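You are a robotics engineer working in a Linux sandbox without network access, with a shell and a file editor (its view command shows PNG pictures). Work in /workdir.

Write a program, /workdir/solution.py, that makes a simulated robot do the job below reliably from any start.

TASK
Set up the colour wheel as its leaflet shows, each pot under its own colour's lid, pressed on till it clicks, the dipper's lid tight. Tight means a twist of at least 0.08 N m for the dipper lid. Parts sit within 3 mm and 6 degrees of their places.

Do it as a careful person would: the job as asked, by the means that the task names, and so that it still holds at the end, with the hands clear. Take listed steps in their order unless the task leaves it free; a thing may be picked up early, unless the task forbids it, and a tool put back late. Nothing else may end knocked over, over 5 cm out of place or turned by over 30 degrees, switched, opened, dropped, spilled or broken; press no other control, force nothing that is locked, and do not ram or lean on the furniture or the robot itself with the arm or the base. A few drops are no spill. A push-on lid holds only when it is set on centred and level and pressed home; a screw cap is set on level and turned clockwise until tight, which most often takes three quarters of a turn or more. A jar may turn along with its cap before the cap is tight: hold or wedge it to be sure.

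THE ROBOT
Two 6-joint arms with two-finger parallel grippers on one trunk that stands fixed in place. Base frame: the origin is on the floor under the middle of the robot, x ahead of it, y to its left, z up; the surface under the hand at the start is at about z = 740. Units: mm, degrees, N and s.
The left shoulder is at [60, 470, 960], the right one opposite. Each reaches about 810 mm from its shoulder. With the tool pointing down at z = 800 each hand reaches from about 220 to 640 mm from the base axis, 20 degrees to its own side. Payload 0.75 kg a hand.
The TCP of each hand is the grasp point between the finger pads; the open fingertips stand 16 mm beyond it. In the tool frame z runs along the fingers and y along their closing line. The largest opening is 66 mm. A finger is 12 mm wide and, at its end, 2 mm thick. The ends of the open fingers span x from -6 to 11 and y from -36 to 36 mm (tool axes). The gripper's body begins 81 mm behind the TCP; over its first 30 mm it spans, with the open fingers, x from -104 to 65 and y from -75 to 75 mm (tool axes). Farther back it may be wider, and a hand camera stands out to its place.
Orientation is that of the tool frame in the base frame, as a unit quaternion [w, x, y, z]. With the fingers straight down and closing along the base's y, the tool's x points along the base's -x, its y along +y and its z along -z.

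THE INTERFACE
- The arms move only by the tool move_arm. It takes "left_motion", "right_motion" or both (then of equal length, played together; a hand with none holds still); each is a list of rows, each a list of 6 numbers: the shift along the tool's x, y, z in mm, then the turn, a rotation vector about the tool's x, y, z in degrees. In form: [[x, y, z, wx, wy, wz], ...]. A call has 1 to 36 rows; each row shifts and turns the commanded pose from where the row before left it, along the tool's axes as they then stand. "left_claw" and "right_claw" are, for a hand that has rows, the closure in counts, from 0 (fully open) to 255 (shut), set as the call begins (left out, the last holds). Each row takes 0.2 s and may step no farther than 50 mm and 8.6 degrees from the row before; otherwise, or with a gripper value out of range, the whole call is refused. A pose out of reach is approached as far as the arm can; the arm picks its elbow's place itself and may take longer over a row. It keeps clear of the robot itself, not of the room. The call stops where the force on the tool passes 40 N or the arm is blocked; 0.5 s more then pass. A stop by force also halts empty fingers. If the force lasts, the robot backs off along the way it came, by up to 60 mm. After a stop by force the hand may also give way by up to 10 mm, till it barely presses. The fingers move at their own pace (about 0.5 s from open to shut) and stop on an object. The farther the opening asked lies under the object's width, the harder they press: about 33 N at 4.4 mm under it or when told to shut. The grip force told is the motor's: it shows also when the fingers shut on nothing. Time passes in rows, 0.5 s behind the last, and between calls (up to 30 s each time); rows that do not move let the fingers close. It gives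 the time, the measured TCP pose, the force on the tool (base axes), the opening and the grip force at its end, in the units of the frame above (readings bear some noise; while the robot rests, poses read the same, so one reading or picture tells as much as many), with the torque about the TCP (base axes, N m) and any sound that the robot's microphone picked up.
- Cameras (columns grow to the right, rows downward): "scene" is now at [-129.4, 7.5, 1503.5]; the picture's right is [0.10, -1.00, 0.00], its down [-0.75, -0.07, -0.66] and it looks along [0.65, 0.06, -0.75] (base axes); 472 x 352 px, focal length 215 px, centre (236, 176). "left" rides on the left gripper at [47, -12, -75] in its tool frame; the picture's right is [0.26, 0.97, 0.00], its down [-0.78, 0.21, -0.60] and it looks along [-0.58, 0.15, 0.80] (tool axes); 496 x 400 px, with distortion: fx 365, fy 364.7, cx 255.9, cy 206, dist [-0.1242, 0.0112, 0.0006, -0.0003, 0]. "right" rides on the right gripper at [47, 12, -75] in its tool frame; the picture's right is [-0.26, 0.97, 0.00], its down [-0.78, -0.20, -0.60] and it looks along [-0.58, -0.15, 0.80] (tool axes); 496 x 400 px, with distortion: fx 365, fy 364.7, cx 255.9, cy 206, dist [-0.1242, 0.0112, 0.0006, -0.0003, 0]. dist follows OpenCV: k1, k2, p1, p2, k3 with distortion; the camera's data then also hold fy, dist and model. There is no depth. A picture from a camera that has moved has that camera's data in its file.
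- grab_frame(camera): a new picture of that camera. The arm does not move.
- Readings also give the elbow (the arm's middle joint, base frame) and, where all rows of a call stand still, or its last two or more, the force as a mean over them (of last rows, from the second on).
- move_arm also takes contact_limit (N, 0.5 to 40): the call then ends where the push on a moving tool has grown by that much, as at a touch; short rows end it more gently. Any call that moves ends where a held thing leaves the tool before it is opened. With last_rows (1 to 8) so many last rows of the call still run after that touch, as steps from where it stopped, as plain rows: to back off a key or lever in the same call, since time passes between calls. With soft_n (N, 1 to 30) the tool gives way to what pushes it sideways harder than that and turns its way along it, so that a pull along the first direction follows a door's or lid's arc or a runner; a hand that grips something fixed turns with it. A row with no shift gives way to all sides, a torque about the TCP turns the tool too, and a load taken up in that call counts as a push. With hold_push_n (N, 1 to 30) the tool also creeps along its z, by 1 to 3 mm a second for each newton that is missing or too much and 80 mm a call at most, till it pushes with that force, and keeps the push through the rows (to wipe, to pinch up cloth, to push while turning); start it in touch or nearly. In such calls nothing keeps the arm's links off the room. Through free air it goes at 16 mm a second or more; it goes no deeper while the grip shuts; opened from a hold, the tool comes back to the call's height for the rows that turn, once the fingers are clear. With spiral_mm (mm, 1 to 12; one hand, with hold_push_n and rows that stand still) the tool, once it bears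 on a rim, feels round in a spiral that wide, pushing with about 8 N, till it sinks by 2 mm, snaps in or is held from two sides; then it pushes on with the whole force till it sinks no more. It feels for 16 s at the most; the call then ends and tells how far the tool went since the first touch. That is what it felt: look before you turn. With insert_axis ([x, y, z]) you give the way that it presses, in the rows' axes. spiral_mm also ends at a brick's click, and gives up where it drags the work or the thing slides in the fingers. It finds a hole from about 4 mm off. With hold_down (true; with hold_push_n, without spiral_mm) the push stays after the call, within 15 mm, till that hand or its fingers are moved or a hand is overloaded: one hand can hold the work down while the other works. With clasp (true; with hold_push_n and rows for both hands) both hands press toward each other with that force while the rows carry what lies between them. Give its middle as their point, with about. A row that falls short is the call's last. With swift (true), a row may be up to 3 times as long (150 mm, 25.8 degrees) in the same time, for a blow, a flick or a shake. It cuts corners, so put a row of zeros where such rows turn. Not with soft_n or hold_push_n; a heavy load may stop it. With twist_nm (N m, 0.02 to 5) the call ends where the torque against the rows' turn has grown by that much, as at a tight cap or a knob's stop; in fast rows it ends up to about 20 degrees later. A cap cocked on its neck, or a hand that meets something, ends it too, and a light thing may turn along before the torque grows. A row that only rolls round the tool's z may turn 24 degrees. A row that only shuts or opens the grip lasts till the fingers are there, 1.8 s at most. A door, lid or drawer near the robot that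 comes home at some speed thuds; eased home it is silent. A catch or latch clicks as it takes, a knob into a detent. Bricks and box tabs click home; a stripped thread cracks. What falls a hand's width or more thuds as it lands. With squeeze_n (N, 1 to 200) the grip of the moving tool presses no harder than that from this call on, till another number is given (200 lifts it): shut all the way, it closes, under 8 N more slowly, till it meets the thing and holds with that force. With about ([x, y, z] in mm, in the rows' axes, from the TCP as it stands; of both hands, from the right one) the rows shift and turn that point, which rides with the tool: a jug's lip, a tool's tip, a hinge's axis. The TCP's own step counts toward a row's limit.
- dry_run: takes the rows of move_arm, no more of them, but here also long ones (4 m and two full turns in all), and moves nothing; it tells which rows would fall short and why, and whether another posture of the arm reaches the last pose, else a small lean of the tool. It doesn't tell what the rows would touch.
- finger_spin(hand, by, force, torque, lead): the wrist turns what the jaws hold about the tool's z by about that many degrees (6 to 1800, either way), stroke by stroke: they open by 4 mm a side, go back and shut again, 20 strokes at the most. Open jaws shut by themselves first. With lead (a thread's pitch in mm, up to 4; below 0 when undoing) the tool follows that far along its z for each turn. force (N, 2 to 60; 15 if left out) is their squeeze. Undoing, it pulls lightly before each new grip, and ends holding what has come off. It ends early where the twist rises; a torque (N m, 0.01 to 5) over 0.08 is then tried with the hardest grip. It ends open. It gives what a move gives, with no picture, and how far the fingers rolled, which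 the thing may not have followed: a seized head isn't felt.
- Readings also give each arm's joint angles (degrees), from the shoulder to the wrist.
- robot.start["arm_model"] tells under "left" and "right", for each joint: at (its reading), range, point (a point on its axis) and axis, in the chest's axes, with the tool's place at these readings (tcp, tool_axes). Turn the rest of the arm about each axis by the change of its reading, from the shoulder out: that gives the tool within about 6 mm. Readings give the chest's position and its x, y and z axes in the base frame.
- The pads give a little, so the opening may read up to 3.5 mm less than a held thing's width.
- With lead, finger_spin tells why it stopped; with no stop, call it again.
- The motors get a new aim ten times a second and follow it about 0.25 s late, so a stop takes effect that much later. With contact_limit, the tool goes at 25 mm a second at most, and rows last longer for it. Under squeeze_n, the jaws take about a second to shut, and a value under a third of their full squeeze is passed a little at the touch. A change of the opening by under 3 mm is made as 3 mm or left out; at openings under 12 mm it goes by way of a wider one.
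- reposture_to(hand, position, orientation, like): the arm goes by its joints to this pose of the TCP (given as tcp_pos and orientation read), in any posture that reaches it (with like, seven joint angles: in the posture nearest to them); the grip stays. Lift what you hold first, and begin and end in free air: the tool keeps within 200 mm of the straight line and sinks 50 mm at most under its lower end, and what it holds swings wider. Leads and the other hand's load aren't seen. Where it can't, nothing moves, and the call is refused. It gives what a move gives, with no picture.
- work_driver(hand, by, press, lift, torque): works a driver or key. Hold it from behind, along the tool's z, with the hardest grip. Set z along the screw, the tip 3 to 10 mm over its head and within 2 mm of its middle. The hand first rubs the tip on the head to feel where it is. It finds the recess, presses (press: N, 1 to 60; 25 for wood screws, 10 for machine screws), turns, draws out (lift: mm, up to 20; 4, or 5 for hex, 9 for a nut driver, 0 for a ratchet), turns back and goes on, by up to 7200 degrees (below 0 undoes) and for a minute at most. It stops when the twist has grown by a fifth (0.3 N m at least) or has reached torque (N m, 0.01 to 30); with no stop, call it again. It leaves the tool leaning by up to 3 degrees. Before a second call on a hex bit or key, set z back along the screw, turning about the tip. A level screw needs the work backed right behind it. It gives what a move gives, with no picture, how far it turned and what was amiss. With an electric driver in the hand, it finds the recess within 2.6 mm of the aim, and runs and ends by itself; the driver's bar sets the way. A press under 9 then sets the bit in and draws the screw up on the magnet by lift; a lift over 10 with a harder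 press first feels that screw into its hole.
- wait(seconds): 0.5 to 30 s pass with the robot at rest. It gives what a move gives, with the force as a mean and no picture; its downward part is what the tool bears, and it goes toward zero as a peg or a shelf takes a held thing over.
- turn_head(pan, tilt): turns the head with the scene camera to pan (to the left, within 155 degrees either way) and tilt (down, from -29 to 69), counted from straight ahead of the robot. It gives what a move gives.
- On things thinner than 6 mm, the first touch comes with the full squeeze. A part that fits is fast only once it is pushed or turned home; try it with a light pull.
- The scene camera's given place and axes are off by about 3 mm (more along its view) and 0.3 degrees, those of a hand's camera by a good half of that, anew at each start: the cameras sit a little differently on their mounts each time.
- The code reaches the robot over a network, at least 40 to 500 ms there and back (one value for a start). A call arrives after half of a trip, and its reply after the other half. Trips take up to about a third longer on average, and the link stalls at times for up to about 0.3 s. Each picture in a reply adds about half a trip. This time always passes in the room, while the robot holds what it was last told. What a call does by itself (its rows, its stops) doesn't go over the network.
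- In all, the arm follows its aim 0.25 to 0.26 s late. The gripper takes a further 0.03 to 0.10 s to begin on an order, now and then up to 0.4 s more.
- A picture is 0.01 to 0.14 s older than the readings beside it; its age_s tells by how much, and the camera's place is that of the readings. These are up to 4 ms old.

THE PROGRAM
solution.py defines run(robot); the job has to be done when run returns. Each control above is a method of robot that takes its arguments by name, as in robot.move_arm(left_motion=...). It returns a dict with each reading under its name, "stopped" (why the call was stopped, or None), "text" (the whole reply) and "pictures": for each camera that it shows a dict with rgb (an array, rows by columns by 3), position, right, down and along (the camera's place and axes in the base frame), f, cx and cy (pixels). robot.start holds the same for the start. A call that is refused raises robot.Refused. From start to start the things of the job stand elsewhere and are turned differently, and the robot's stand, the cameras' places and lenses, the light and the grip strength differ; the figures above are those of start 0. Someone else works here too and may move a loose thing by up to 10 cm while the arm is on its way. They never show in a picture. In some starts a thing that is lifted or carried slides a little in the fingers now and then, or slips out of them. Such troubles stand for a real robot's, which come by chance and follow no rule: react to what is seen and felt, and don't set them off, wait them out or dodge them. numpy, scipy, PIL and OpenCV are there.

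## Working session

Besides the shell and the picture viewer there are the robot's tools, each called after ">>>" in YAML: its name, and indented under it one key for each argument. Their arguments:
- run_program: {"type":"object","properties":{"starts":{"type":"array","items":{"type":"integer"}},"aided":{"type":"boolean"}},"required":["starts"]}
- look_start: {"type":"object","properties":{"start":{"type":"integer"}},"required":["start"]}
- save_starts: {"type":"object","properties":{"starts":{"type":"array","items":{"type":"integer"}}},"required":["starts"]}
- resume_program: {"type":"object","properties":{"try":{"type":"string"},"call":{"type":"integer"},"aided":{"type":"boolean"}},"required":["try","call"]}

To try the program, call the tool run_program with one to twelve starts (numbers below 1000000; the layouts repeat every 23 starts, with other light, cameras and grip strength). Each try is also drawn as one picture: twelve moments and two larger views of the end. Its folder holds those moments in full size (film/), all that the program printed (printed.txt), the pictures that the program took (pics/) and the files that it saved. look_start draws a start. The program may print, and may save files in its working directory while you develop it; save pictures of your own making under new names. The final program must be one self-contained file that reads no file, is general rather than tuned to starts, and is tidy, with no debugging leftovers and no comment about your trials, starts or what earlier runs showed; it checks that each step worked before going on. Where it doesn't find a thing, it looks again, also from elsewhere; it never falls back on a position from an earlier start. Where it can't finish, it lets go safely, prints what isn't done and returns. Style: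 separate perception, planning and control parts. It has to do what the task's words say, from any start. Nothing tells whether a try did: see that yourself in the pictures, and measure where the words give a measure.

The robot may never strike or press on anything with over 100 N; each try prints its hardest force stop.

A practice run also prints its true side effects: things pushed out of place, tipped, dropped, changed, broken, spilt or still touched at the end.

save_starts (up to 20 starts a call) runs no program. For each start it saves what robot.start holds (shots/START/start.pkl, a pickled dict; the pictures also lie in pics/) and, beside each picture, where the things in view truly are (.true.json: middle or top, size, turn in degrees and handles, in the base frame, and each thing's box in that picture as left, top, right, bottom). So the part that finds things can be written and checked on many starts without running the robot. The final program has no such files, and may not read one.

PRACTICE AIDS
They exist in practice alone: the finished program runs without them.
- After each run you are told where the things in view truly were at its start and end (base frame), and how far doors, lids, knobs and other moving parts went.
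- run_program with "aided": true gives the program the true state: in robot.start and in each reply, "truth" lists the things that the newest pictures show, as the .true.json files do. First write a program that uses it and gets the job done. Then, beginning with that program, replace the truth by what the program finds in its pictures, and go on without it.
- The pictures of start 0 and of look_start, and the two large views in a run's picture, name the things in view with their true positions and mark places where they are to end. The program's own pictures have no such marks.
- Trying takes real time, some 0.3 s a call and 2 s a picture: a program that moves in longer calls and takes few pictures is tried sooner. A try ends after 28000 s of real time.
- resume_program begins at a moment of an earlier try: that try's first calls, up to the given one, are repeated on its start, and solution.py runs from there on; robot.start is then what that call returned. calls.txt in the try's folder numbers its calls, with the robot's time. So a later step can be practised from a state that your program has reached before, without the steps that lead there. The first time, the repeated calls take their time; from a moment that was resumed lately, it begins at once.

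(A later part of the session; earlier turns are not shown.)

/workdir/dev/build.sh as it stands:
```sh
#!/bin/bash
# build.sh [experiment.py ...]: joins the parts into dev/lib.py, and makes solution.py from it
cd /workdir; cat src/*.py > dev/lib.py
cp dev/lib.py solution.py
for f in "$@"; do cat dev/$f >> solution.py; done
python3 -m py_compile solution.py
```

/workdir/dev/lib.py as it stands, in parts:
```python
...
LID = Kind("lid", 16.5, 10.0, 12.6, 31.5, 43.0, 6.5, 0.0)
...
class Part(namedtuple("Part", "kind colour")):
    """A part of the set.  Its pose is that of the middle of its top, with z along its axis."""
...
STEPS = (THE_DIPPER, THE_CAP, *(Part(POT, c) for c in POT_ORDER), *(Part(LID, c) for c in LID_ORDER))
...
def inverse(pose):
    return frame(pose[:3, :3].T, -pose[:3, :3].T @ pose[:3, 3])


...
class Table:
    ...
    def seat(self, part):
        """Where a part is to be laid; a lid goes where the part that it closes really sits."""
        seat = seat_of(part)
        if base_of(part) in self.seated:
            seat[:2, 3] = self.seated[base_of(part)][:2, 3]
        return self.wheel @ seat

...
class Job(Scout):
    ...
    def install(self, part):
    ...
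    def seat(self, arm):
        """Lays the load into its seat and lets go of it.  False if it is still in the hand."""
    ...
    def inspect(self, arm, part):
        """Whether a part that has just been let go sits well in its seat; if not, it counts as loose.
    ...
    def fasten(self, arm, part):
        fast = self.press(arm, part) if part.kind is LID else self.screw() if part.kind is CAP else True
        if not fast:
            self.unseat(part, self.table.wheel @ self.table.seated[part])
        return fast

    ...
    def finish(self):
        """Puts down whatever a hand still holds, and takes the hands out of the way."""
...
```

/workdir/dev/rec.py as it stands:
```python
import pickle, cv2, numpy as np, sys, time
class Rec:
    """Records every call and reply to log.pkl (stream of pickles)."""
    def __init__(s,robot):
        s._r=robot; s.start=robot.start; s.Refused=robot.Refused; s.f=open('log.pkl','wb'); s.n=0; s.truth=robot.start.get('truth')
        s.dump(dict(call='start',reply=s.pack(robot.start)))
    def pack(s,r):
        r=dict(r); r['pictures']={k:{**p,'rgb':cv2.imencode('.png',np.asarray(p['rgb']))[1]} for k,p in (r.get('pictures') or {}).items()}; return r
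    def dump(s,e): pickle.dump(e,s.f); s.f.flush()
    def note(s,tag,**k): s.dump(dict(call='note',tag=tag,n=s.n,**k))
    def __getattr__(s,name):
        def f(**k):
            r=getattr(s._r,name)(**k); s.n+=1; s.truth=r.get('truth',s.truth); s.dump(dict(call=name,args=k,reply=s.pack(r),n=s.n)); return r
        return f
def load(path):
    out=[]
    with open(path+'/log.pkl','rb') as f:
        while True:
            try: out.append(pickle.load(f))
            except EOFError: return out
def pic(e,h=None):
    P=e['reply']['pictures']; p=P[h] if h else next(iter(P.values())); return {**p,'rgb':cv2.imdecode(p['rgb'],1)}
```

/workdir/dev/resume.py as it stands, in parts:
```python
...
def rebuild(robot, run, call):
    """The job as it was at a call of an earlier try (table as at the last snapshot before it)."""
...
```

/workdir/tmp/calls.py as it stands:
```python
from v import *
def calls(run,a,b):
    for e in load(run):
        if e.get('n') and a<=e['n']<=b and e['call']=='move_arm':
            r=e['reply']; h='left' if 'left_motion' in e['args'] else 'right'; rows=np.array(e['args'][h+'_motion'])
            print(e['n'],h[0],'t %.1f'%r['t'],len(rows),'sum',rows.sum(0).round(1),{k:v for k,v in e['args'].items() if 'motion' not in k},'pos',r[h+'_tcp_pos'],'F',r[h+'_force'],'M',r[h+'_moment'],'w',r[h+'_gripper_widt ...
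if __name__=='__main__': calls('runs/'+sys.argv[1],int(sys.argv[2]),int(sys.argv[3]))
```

```bash
cd /workdir && cat src/c_parts.py
```

```text
# ======================================================================================
# Perception: the parts
# ======================================================================================

HUES = np.array([53.0, 22.0, 1.0, 329.0, 270.0, 229.0, 183.0, 104.0])
SWINGS = rad([5, -5, 10, -10, 16, -16, 23, -23, 31, -31])

Sighting = namedtuple("Sighting", "part eye pose quality")


def facing(view, pose):
    """The camera as seen from a part: its direction across the part's axis, and the sine of its
    height above the part's top."""
    toward = unit(apply(inverse(pose), view.eye))
    return unit(toward * [1, 1, 0]), toward[2]


def pot_outline(view, pose):
    """The paint's edge in the top, which blur draws in from afar; for a pot that lies, also the
    edges round its side."""
    near, rise = facing(view, pose)
    outline = Outline()
    if rise > 0.3:
        outline.add_circle(0.0, POT.face - 0.0025 * max(0.0, np.linalg.norm(pose[:3, 3] - view.eye) - 140), 48, WHITER)
    if tilt_of(pose) > rad(45) or rise <= 0.3:
        side = np.cross(UP, near)
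        angles = rad(np.linspace(-60, 60, 16))[:, None]
        arc = near * np.cos(angles) + side * np.sin(angles)
        outline.add(NECK_RADIUS * arc - NECK_HEIGHT * UP, np.cross(UP, arc), UP, WHITER)
        if rise < 0.6:
            outline.add(PAINT_RADIUS * arc - PAINT_DEPTH * UP, np.cross(UP, arc), -UP, WHITER)
            for out in (side, -side):
                outline.add(PAINT_RADIUS * out + near - np.linspace(9, 29, 14)[:, None] * UP, UP, out, WHITER)
    return outline


def lid_outline(view, pose):
    return Outline().add_circle(0.0, LID.face, 48, WHITER)


def dipper_outline(view, pose):
    """The edges of the rim and, from close by, of the shoulder under it."""
    near, _ = facing(view, pose)
    close = np.linalg.norm(pose[:3, 3] - view.eye) < 110
    return (Outline().add_circle(0.0, RIM_RADII[0], 60, ANY)
            .add_circle(0.0, RIM_RADII[1], 60, ANY, lambda outward: (outward @ near < 0.0) | close)
            .add_circle(-SHOULDER_DEPTH * UP, DIPPER.width / 2, 60, ANY, lambda outward: (outward @ near > 0.4) & close))


def cap_outline(view, pose):
    near, _ = facing(view, pose)
    return (Outline().add_circle(0.0, CAP.radius, 60, BRIGHTER, lambda outward: outward @ near < 0.1)
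            .add_circle((0.5 - CAP.height) * UP, CAP.radius, 60, BRIGHTER, lambda outward: outward @ near > 0.3))


OUTLINES = {POT: pot_outline, LID: lid_outline, DIPPER: dipper_outline, CAP: cap_outline}


def fit_part(view, kind, guess, reach, doubt=None):
    """Fits a part that is within `reach` mm of a guessed pose; without a doubt, a resting one."""
    scale = view.focal[0] / np.linalg.norm(guess[:3, 3] - view.eye)
    spans = [round(reach * scale / 1.7 ** k) for k in range(6) if reach * scale / 1.7 ** k > 3] + [3, 2]
    slack = scale * (1.0 if kind is POT and tilt_of(guess) > rad(45) else 0.35)
    doubt = resting_doubt(guess) if doubt is None else doubt
    return fit_outline([view], guess, OUTLINES[kind], spans, doubt, slack=max(1.0, slack))


def resting_doubt(pose):
    """How far from a guess a part may be that lies, leans or stands."""
    if tilt_of(pose) > rad(60):
        return doubt_of(5, 0.5, 0.5, 15)
    return doubt_of(5, 3, 6, 0.01) if tilt_of(pose) > rad(4) else doubt_of(5, 0.5, 0.3, 0.01)


def ways_to_rest(view, table, kind, pixel):
    """The poses in which a part's top could show round a pixel: upright or, for a lid, leaning
    down from an edge."""
    ways = []
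    for level in (WHEEL_Z, MAT_Z, TABLE_Z):
        top = view.on_level(pixel, level + kind.height)
        if table.floor(top, 4.0) >= level >= table.floor(top, kind.radius - 10):
            ways.append(frame(np.eye(3), top))
    points, outward = ring(kind.radius + 4, 24)
    levels = table.floor(view.on_level(pixel, MAT_Z + kind.height / 2) + points)
    if kind.height < kind.radius and np.ptp(levels) > 0:
        downhill = unit((levels.mean() - levels) @ outward)
        ways.append(stance(view.on_level(pixel, levels.min() + kind.height + kind.radius / 2.3), UP + 0.6 * downhill))
    return ways


def colours_at(view, pose, points):
    """The picture's colours at those points of a part that are in view."""
    points = apply(pose, points)
    return view.sample(view.project(points))[view.shows(points)]


def hsv_of(colour):
    return cv2.cvtColor(np.float32([[colour]]), cv2.COLOR_RGB2HSV)[0, 0]


def colour_index(hue):
    return np.abs(wrap(np.asarray(hue)[..., None] - HUES, 360)).argmin(-1)


def paint_and_white(view, kind, pose):
    """Colours seen on a pot's or lid's paint, and on its white rim."""
    near, rise = facing(view, pose)
    if rise > 0.5 or kind is LID:
        return colours_at(view, pose, ring(8.0, 16)[0]), colours_at(view, pose, ring(1.09 * kind.face, 24)[0])
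    arc = np.array([turn_z(angle) @ near for angle in rad(np.arange(-40, 41, 10))])
    return (colours_at(view, pose, PAINT_RADIUS * arc - 18 * UP), colours_at(view, pose, NECK_RADIUS * arc - 3 * UP))


def colour_of(view, kind, pose):
    """The colour of a pot or lid in that pose; None unless paint lies beside white there."""
    paint, white = paint_and_white(view, kind, pose)
    if min(len(paint), len(white)) < 4:
        return None
    paint, white = np.median(paint, 0), white[white.min(1).argsort()[-len(white) // 3]]
    (hue, saturation, _), tinge = hsv_of(paint), hsv_of(white)[1]
    if saturation > 0.14 and tinge < min(0.3, 0.6 * saturation) and white.min() > max(120, paint.min() + 30):
        return COLOURS[colour_index(hue)]
    return None


def kind_by_rim(view, pose, face):
    """Whether a coloured top of that radius has a lid's broad white rim or a pot's narrow one."""
    paint, *rim = (colours_at(view, pose, ring(share * face, 32)[0]).min(1) for share in (0.7, 1.06, 1.12, 1.18))
    white = np.percentile(np.concatenate(rim), 90)
    return POT if white - np.percentile(rim[-1], 35) > 0.26 * (white - np.median(paint)) else LID


def patches(view, masks, areas, level):
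    """Middles, in pixels, of the compact patches in some masks whose area in mm² is in a range."""
    found = []
    for mask in masks:
        _, _, stats, middles = cv2.connectedComponentsWithStats((mask & (view.open > 0)).astype(np.uint8), connectivity=4)
        compact = (stats[:, 4] > 80) & (stats[:, 4] > 0.45 * stats[:, 2] * stats[:, 3])
        for size, middle in zip(stats[1:, 4][compact[1:]], middles[1:][compact[1:]]):
            sight = view.on_level(middle, level) - view.eye
            area = size * (sight @ view.pose[:3, 2] / view.focal[0]) ** 2
            if areas[0] < area < areas[1] and all(np.linalg.norm(middle - other) > 4 for other in found):
                found.append(middle)
    return found


def standing_at(view, table, pixel, height):
    """The point on a pixel's line of sight that is that high above what lies under it."""
    for level in (WHEEL_Z, MAT_Z, TABLE_Z):
        point = view.on_level(pixel, level + height)
        if table.floor(point) >= level:
            return point


def sight_standing(view, table, pixel):
    """Sightings of a pot or lid whose top shows round a pixel."""
    found = []
    for kind in (POT, LID):
        for guess in ways_to_rest(view, table, kind, pixel):
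            fit = fit_part(view, kind, guess, 4.0)
            colour = colour_of(view, kind, fit.pose) if fit.in_view > 42 and fit.share > 0.65 else None
            if colour and kind_by_rim(view, fit.pose, kind.face) is kind:
                found.append(Sighting(Part(kind, colour), view.eye, fit.pose, fit.share))
    return found


def sight_lying(view, table, pixel):
    """Sightings of a lying pot whose side shows round a pixel."""
    middle = standing_at(view, table, pixel, POT.radius)
    axes = direction(rad(np.arange(0, 360, 5)))
    around = view.sample(view.project(middle + 8 * UP + np.arange(12.0, 22.0)[:, None, None] * axes))
    whiteness = (2 * around.min(2) - around.max(2)).max(0)
    axis = axes[gaussian_filter1d(whiteness, 4, mode="wrap").argmax()]
    fit = fit_part(view, POT, stance(middle + 22 * axis, axis), 5.0)
    colour = colour_of(view, POT, fit.pose) if fit.matched > 36 and fit.share > 0.65 else None
    return [Sighting(Part(POT, colour), view.eye, fit.pose, 0.6 * fit.share)] if colour else []


def sight_painted(view, table):
    """The pots and lids in a view."""
    hue, saturation, value = cv2.split(cv2.cvtColor(cv2.GaussianBlur(view.image, (0, 0), 0.7), cv2.COLOR_RGB2HSV))
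    index = np.where(value > 40, colour_index(np.arange(361))[hue.astype(int)], -1)
    masks = [(index == k) & (saturation > least) for least in (0.62, 0.48, 0.34, 0.22, 0.13) for k in range(len(HUES))]
    found = []
    for pixel in patches(view, masks, (200, 1300), WHEEL_Z):
        if table.holds(view.on_level(pixel, WHEEL_Z)):
            found += sight_standing(view, table, pixel) or sight_lying(view, table, pixel)
    return found


def sight_cap(view, table):
    """Sightings of the black lid."""
    value = cv2.GaussianBlur(view.image, (0, 0), 1.0).max(2)
    found = []
    for pixel in patches(view, [value < most for most in (60, 80, 100, 120)], (1100, 3000), MAT_Z):
        middle = standing_at(view, table, pixel, CAP.height / 2)
        if table.holds(middle):
            fit = fit_part(view, CAP, frame(np.eye(3), middle + CAP.height / 2 * UP), 6.0, doubt_of(5, 1, 5, 0.01))
            if fit.matched > 28 and fit.share > 0.6:
                found.append(Sighting(THE_CAP, view.eye, fit.pose, fit.matched / 56))
    return found


def search_rim(view, centre, reach):
    """The likeliest place for the dipper's rim near a centre and on its level: a round edge about
    a bright, colourless inside.  Gives its score, about 0.7 at best, and the place."""
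    plan = Overhead(view, centre, reach + 32, 0.6)
    radius = np.linalg.norm(plan.offsets(30), axis=2)
    brighter = plan.contrast(np.log(plan.colours.min(2) + 10), radius < 17, abs(radius - 25) < 4, 0.7)
    tinge = plan.mean(1 - plan.colours.min(2) / (plan.colours.max(2) + 1), radius < 10)[0]
    likely = np.clip(0.8 + 4 * brighter, 0, 1) * np.clip(2.8 - 10 * tinge, 0, 1)
    return plan.peak(plan.roundness(18.2, 20.6) * np.maximum(likely, 0.8 * (reach < 20)), reach)


def sight_dipper(view, table):
    score, middle = search_rim(view, view.on_level(view.centre, MAT_Z + DIPPER.height), 140)
    if score < 0.42 or not table.holds(middle):
        return []
    guess = frame(np.eye(3), standing_at(view, table, view.project(middle), DIPPER.height))
    return [Sighting(THE_DIPPER, view.eye, fit_part(view, DIPPER, guess, 1.0).pose, score)]


def sight_parts(view, table):
    """Sightings of the parts that aren't seated yet."""
    view = view.without([apply(table.wheel @ seat, part_shape(part.kind)) for part, seat in table.seated.items()])
    found = sight_painted(view, table)
    found += [] if THE_CAP in table.seated else sight_cap(view, table)
    found += [] if THE_DIPPER in table.seated else sight_dipper(view, table)
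    return [sighting for sighting in found if sighting.part not in table.seated]


def mistaken(sighting, poses):
    """Whether a sighting shows the top of another part, of the same colour, whose pose is known."""
    sight = unit(sighting.pose[:3, 3] - sighting.eye)
    return any(part != sighting.part and part.colour == sighting.part.colour
               and np.linalg.norm(np.cross(sight, pose[:3, 3] - sighting.eye)) < 10 for part, pose in poses.items())


def agree(sightings):
    """The pose of each part on which most sightings agree."""
    def support(one):
        return one.quality / 2 + sum(other.quality for other in sightings if other.part == one.part
                                     and np.linalg.norm(other.pose[:3, 3] - one.pose[:3, 3]) < 8
                                     and angle_between(other.pose[:3, 2], one.pose[:3, 2]) < rad(15))

    poses = {}
    for sighting in sorted(sightings, key=support, reverse=True):
        if sighting.part not in poses and not mistaken(sighting, poses):
            poses[sighting.part] = sighting.pose
    return poses


def bears_colour(view, part, pose):
    """Whether a part's own colour shows where it would in that pose."""
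    if not part.colour:
        return True
    paint = paint_and_white(view, part.kind, pose)[0]
    return len(paint) > 0 and abs(wrap(hsv_of(paint.mean(0))[0] - HUES[COLOURS.index(part.colour)], 360)) < 35


def best_fit(view, part, guesses, doubt):
    """The pose of a part that is close to the first guess or else to another; None if it isn't."""
    fits = []
    for guess in guesses:
        fits.append(fit_part(view, part.kind, guess, 2.0 if part.kind is DIPPER else 4.0, doubt))
        if fits[0].share > 0.8 or fits[-1].share > 0.9:
            break
    fit = max(fits, key=lambda fit: fit.matched * (1.08 if fit is fits[0] else 1.0))
    if angle_between(fit.pose[:3, 2], guesses[0][:3, 2]) > rad(4):
        fit = fit_part(view, part.kind, fit.pose, 1.0, doubt)
    return fit.pose if fit.matched >= 18 and fit.share > 0.55 and bears_colour(view, part, fit.pose) else None


def recognise(view, part, guess, doubt=None):
    """The pose of a part that is expected within about 8 mm of a guess; None if it isn't there."""
    if part.kind is DIPPER:
        score, middle = search_rim(view, guess[:3, 3], 8)
        return fit_part(view, DIPPER, frame(guess[:3, :3], middle), 1.0, doubt).pose if score > 0.25 else None
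    return best_fit(view, part, [guess, *(shifted(guess, offset) for offset in ring(6.0, 6)[0])], doubt)


def recognise_held(view, part, tool, guess):
    """The pose of a part between the fingers.  They centre it, but it may have slid along them or
    swung about the line between the pads.  None if it isn't seen."""
    pinch = apply(tool, TIP - [0.0, 0.0, part.kind.inset + 2])
    forward = np.cross(tool[:3, 1], UP)
    guesses = [shifted(guess, ahead * forward - slide * UP) for ahead in (0.0, 3.0, -3.0) for slide in (0.0, 3.0, 6.0, 9.0)]
    guesses += [frame(turn(swing * tool[:3, 1]), pinch) @ shifted(guess, -pinch) for swing in SWINGS]
    doubt = np.kron(np.eye(2), guess[:3, :3] @ turn_z(heading(guess[:3, :3].T @ tool[:3, 1])))
    return best_fit(view, part, guesses, doubt * np.r_[1.0, 3.0, 3.0, rad([1.0 if part.kind is DIPPER else 2.0, 0.8, 0.01])])


def triangulate(views, part, guess):
    """The pose of a part whose height and tilt aren't known, from a guess made in the first of
    several views; None if they agree on none."""
    def fit_from(start, spans):
        return fit_outline(views, start, OUTLINES[part.kind], spans, doubt_of(4, 4, 10, 0.01), slack=1.0)

    sight = guess[:3, 3] - views[0].eye
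    offsets = [*(rise * sight / sight[2] for rise in range(-16, 37, 4)), *ring(6.0, 6)[0], *ring(11.0, 10)[0]]
    fits = [fit_from(shifted(guess, offset), (9, 6, 4, 3, 2)) for offset in offsets]
    fit = fit_from(max(fits, key=lambda fit: fit.matched).pose, (4, 3, 2))
    shows = sum(bears_colour(view, part, fit.pose) for view in views)
    return fit.pose if fit.matched > 50 and fit.share > 0.55 and shows > 1 else None


def orient_dipper(sights):
    """The heading of a flat of the dipper's foot, from (view, pose)s of the standing dipper."""
    spins = rad(np.arange(0, 60, 0.5))
    normals = direction(spins[:, None] + np.arange(6) * np.pi / 3)[:, :, None]
    edges = HEX_APOTHEM * normals + np.linspace(-12, 12, 12)[:, None] * np.cross(UP, normals)
    scores = np.zeros(len(spins))
    for view, pose in sights:
        near = normals @ unit((view.eye - pose[:3, 3]) * [1, 1, 0]) > 0.1
        for height in HEX_HEIGHTS:
            points = pose[:3, 3] + edges + (height - DIPPER.height) * UP
            inside, outside = (view.sample(view.project(points + step * normals).reshape(len(spins), -1, 2)).mean(2)
                               for step in (-0.7, 0.7))
            drop = np.tanh(5 * np.log((inside + 10) / (outside + 10))).reshape(points.shape[:3])
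            scores += (drop * near * view.shows(points.reshape(len(spins), -1, 3)).reshape(drop.shape)).sum((1, 2))
    return spins[gaussian_filter1d(scores, 3, mode="wrap").argmax()]
```

```bash
cd /workdir && awk '$1>=735 && $1<=768' runs/025_start3/trace.txt | cut -c1-200; python3 tmp/calls.py 025_start3 752 762 | cut -c1-200
```

```text
 735    < pick R orange lid [-0.4 -0.1 10.5]<164.0@10 = True
 735    > seat R
 738     < recognise orange lid [561.8 -86.5 840.9]<0.6@71 = [561.3 -86.5 841.6]<0.3@82 ([561.0, -85.0, 836.0], 1, 101.0)
 738     < hover R [558.1 -89.8 805.9]<163.8@40 = 
 738     wheel True [ 0.6 -0.4 -0.1] -0.0
 738     < recognise orange pot [559.5 -89.5 791.2]<0.3@-119 [3.  3.  0.5 0.  0.  0. ] = [559.6 -89.6 791.3]<0.4@-126 ([558.0, -89.0, 774.0], 0, 102.0)
 738     < check_seat R = True
 741     < settle R [559.3 -90.3 813.1]<164.1@40 [ 4.6  0.3 19. ] = [-0.7  0.4 -0.8]
 745     < settle R [559.3 -90.3 809.1]<164.1@40 [ 4.6  0.3 19. ] = [-0.7 -0.1 -0.5]
 746     < lower R [559.3 -90.3 805. ]<164.1@40 5.60 = 4.89
 755     < wiggle R [559.3 -90.3 805. ]<164.1@40 = 2.25
 758     < let_go R lid = None
 758    < seat = True
 758   < carry = R
 759   wheel True [ 0.7  0.4 -0. ] -0.2
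 759   < recognise orange lid [560.1 -89.3 796.5]<0.0@-112 [3.  3.  3.  0.1 0.1 0. ] = None ([563.0, -87.0, 792.0], 21, 102.0)
 761   wheel True [1.1 0.8 0.3] -0.1
 761   < find_wheel R = [513.9 -40.4 769.4]<0.1@-141
 763   < recognise orange lid [561.  -88.7 796.9]<0.1@-141 = None ([563.0, -87.0, 792.0], 21, 102.0)
 765   < recognise orange lid [561.  -88.7 796.9]<0.1@-141 = None ([563.0, -87.0, 792.0], 21, 102.0)
 767   < recognise orange lid [561.  -88.7 796.9]<0.1@-141 = None ([563.0, -87.0, 792.0], 21, 102.0)
752 r t 1069.0 1 sum [ 3.7  2.9 12.4  0.1  1.2  0. ] {} pos [561.9, -94.0, 807.3] F [-7.1, -4.8, 1.8] M [0.04, 0.0, 0.03] w 31.7 27.2  
753 r t 1069.9 1 sum [ 1.9  6.3  3.7 -0.2  0.3 -0.3] {} pos [562.0, -92.7, 806.8] F [-5.6, -4.5, 4.0] M [0.0, -0.04, 0.03] w 31.7 26.9  
754 r t 1070.7 1 sum [ -6.3  -2.8 -15.7  -0.1  -1.5  -0.2] {} pos [562.2, -92.1, 807.0] F [7.3, 5.6, 0.9] M [-0.02, 0.06, -0.02] w 31.7 27.3  
755 r t 1071.6 1 sum [-0. -0. -0.  0.  0.  0.] {} pos [562.2, -92.1, 807.0] F [7.6, 6.3, -0.2] M [0.0, 0.03, -0.04] w 31.7 26.8  
756 r t 1072.5 1 sum [-0.9 -1.5  4.6  0.4  0.2  0.4] {} pos [562.4, -91.5, 810.8] F [-6.7, -5.3, 0.4] M [0.03, -0.05, -0.02] w 31.7 26.6  
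757 r t 1074.1 4 sum [0. 0. 0. 0. 0. 0.] {'squeeze_n': 200.0, 'right_claw': 90} pos [564.5, -91.3, 811.2] F [-0.5, -0.5, -0.4] M [-0.03, 0.05, 0.05] w 42.8 0.0  
758 r t 1076.0 6 sum [ -7.7   1.6 -59.2   0.2  -0.7  -0.5] {} pos [557.5, -98.0, 859.1] F [7.5, 5.3, -1.7] M [0.03, -0.02, 0.03] w 42.8 0.1  
760 r t 1078.5 6 sum [  82.1   97.2 -112.3   -0.8   19.4   -4.6] {'right_claw': 0} pos [423.7, -89.6, 962.3] F [2.2, 1.2, -0.7] M [0.03, -0.04, 0.03] w 65.9 0.0  
762 r t 1080.3 4 sum [-19.9 -72.3 -10.7  -0.   -5.1   6.3] {'right_claw': 0} pos [480.7, -127.8, 983.8] F [-5.6, -3.5, -1.3] M [0.01, 0.02, -0.04] w 65.9 0.1  
```

```bash
cd /workdir && cat > dev/x_c1.py <<'E'

def _run(robot):
    job = rebuild(robot, '025_start3', 758)
    table = job.table; part = Part(LID, 'orange'); arm = job.arms[1]
    table.loose.pop(part); table.seated[part] = inverse(table.wheel) @ table.seat(part)
    if job.inspect(arm, part) and job.fasten(arm, part): job.done.append(part)
    for part in STEPS:
        if part not in job.done: job.install(part)
    job.finish()
E
dev/build.sh hook.py resume.py x_c1.py
```

```text
(no output)
```

>>> resume_program:
  try: "025_start3"
  call: 758
  aided: true

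```text
start 3: the program ran to its end; ended at 1196 s after 87 calls; force stops 0; side effects: none; picture: runs/028_start3/film.png
truly, at the start (base frame, mm): colour wheel disc middle [510.0, -40.0, 760.0], turned -90.0 degrees; yellow paint pot middle [415.0, 315.0, 769.0], turned 128.0 degrees; orange paint pot middle [551.0, 138.0, 769.0], turned 114.0 degrees; red paint pot middle [370.0, 237.0, 757.0], turned -160.0 degrees; pink paint pot middle [629.0, 108.0, 769.0], turned 173.0 degrees; purple paint pot middle [351.0, 164.0, 757.0], turned 152.0 degrees; blue paint pot middle [484.0, 247.0, 769.0], turned 85.0 degrees; teal paint pot middle [473.0, 114.0, 769.0], turned 145.0 degrees; green paint pot middle [407.0, 93.0, 769.0], turned -66.0 degrees; water dipper middle [636.0, 190.0, 777.0], turned 73.0 degrees; yellow pot lid middle [399.0, -341.0, 757.0], turned 136.0 degrees; orange pot lid middle [509.0, -367.0, 757.0], turned 70.0 degrees; red pot lid middle [659.0, -186.0, 757.0], turned 177.0 degrees; pink pot lid middle [433.0, -190.0, 757.0], turned -90.0 degrees; purple pot lid middle [665.0, -135.0, 757.0], turned 23.0 degrees; blue pot lid middle [296.0, -191.0, 745.0], turned 151.0 degrees
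truly, at the end (base frame, mm): colour wheel disc middle [511.0, -41.0, 760.0], turned -90.0 degrees; yellow paint pot middle [579.0, -41.0, 774.0], turned 80.0 degrees; orange paint pot middle [559.0, -89.0, 774.0], turned 101.0 degrees; red paint pot middle [510.0, -108.0, 774.0], turned 180.0 degrees; pink paint pot middle [463.0, -88.0, 774.0], turned 163.0 degrees; purple paint pot middle [443.0, -40.0, 774.0], turned -176.0 degrees; blue paint pot middle [464.0, 8.0, 774.0], turned 65.0 degrees; teal paint pot middle [512.0, 28.0, 774.0], turned 134.0 degrees; green paint pot middle [560.0, 7.0, 774.0], turned -86.0 degrees; water dipper middle [511.0, -40.0, 782.0], turned 29.0 degrees; red pot lid middle [510.0, -108.0, 790.0], turned 177.0 degrees; pink pot lid middle [463.0, -88.0, 790.0], turned -71.0 degrees; purple pot lid middle [443.0, -40.0, 790.0], turned 21.0 degrees; blue pot lid middle [464.0, 8.0, 790.0], turned -160.0 degrees; teal pot lid middle [512.0, 28.0, 790.0], turned -16.0 degrees; green pot lid middle [560.0, 7.0, 790.0], turned -13.0 degrees
calls 87 cpu 4
```

```bash
cd /workdir && cut -c1-200 runs/028_start3/trace.txt | head -50
```

```text
   0  !! left None snap [561.2   4.5 811.8] [-4.0, 3.1, 18.8] [-0.11, 0.02, 0.0] 0.0
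   0  !! right stopped in row 3 (right hand): the torque grew by the amount asked; the commanded pose is now the measured one None [511.8 -42.6 823.9] [-5.2, -3.1, -0.5] [0.05, -0.15, -0.03] 47.5
   0  !! right None snap [513.4  23.2 812.7] [-3.2, -3.2, 12.6] [0.0, -0.07, 0.05] 0.0
   0  !! right None snap [469.1   7.6 811.2] [2.5, 3.5, 19.2] [-0.12, 0.03, 0.0] 0.0
   0  !! right None snap [445.1 -48.1 810.2] [-0.6, -1.2, 18.4] [0.03, 0.02, 0.03] 0.0
   0  !! right None snap [466.7 -86.9 811.7] [-0.5, -1.8, 19.4] [-0.12, 0.07, 0.05] 0.0
   0  !! right None snap [ 512.2 -114.   810.8] [-1.4, -1.8, 17.8] [-0.08, 0.02, 0.04] 0.0
   1  wheel True [ 1.2 -0.1 -0.1] -0.2
   1  < recognise orange lid [560.  -89.3 796.5]<0.0@-112 [3.  3.  3.  0.1 0.1 0. ] = None ([563.0, -87.0, 792.0], 21, 102.0)
   3  wheel True [-0.2  0.7  0.2] -0.1
   3  < find_wheel R = [512.6 -40.5 769.3]<0.0@-111
   9  < triangulate orange lid [559.7 -88.7 796.7]<0.0@-111 = [565.8 -86.9 797.4]<20.7@28 ([563.0, -87.0, 792.0], 21, 102.0)
   9  < locate_closely orange lid = True
   9  < locate orange lid = True
   9  < inspect R orange lid = False
   9  > install orange lid
   9   > carry orange lid
  15    < triangulate orange lid [565.8 -86.9 797.4]<20.7@28 = [565.8 -86.8 797.5]<20.7@27 ([563.0, -87.0, 792.0], 21, 102.0)
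  15    < locate_closely orange lid = True
  15    < locate orange lid = True
  15    plan orange lid [565.8 -86.8 797.5]<20.7@27 Move(7.1 R lean 35 goal None)
  17    < recognise orange lid [565.8 -86.8 797.5]<20.7@27 = [565.6 -86.9 797.8]<20.7@27 ([563.0, -87.0, 792.0], 21, 102.0)
  21    < settle R [565.3 -88.3 809. ]<164.6@55 [ 3.2  0.  16.5] = [-0.3 -0.7 -3.2]
  22    < pick R orange lid [-3.8 -3.2 10.2]<145.0@40 = True
  22    > seat R
  25     < recognise orange lid [554.7 -94.5 839.4]<0.5@-139 = [554.6 -94.1 840. ]<1.2@51 ([554.0, -93.0, 835.0], 2, 110.0)
  25     < hover R [556.4 -92.5 810. ]<145.7@50 = 
  25     wheel True [-0.1 -1.4 -0.4] 0.0
  25     < recognise orange pot [559.6 -90.1 791. ]<0.3@-122 [3.  3.  0.5 0.  0.  0. ] = [559.6 -90.1 791.1]<0.6@-108 ([558.0, -89.0, 774.0], 0, 102.0)
  25     < check_seat R = True
  27     < settle R [555.4 -95.1 817. ]<144.0@49 [ 9.3  0.4 22.4] = [-0.1 -0.2 -1.1]
  31     < settle R [555.4 -95.1 813. ]<144.0@49 [ 9.3  0.4 22.4] = [ 0.2 -0.9 -1. ]
  32     < lower R [555.4 -95.1 808.9]<144.0@49 5.60 = 1.31
  32     < insert R [556.1 -94.6 808.9]<144.0@49 5.60 = True
  35     < let_go R lid = None
  35    < seat = True
  35   < carry = R
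  36   wheel True [0.  0.1 0.1] 0.3
  36   < recognise orange lid [559.9 -89.8 796.4]<0.0@-95 [3.  3.  3.  0.1 0.1 0. ] = [559.7 -90.7 796.8]<0.3@-140 ([559.0, -89.0, 791.0], 0, 110.0)
  36   < inspect R orange lid = True
  36   > press R orange lid
  40    < settle R [557.7 -92.8 817.7]<143.7@49 [ 8.2  0.  16.5] = [0.4 0.3 0.8]
  43    !! right None snap [557.5 -92.9 812.1] [-1.9, -2.5, 21.6] [0.01, -0.12, 0.0] 0.0
  44   < press = True
  44  < install = None
  44  > install yellow lid
  44   > carry yellow lid
  46    < recognise yellow lid [ 400.9 -340.7  762. ]<0.0@-47 = [ 402.8 -341.1  762. ]<0.0@-45 ([399.0, -341.0, 757.0], 0, 136.0)
  46    < locate yellow lid = True
  46    plan yellow lid [ 402.8 -341.1  762. ]<0.0@-45 Move(3.8 R lean 27 goal None)
```

View /workdir/runs/028_start3/film.png

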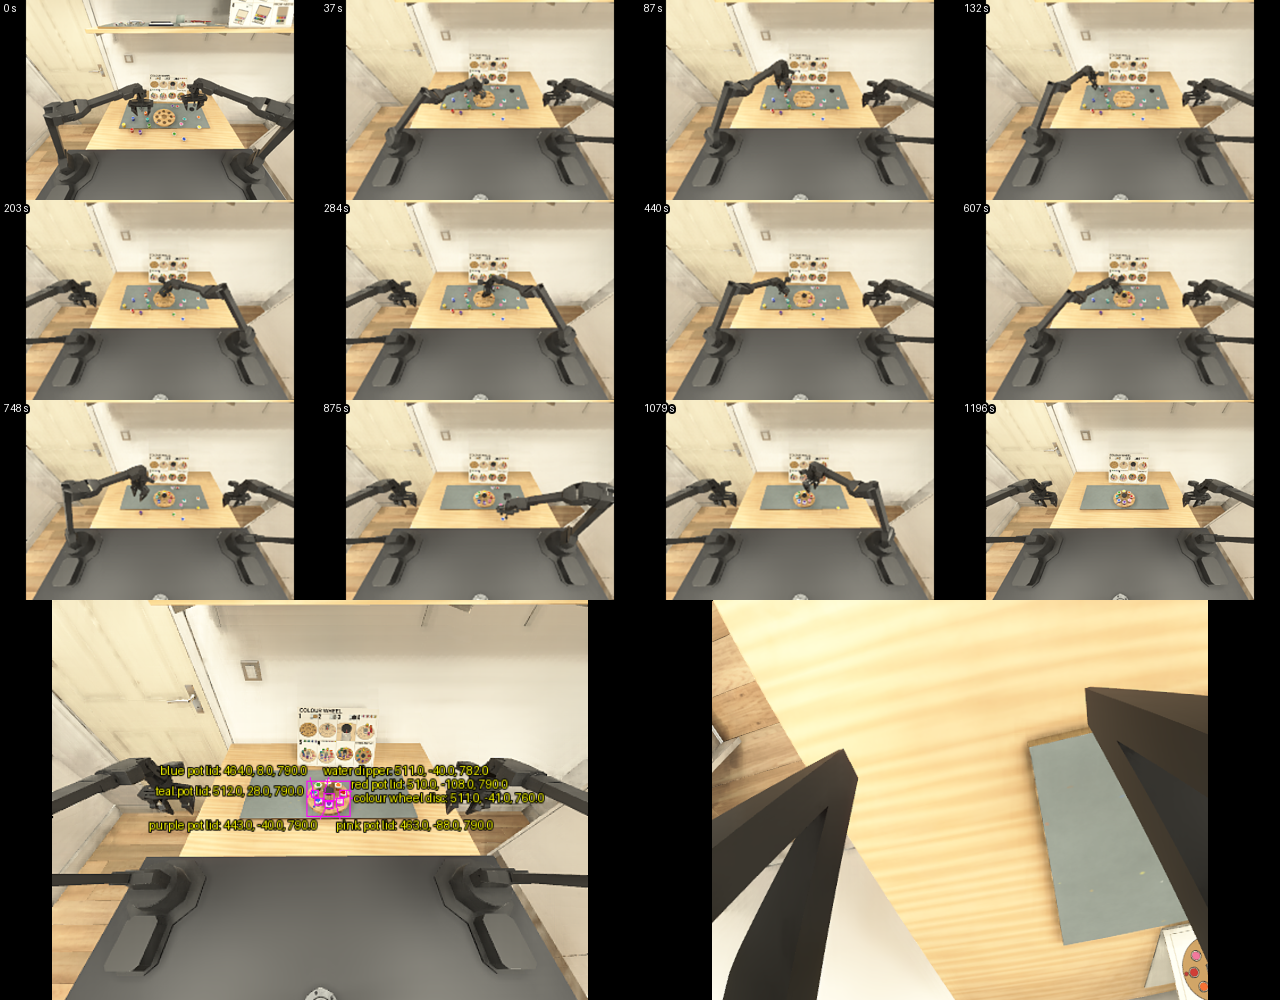

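```bash
cd /workdir && dev/build.sh hook.py
```

```text
(no output)
```

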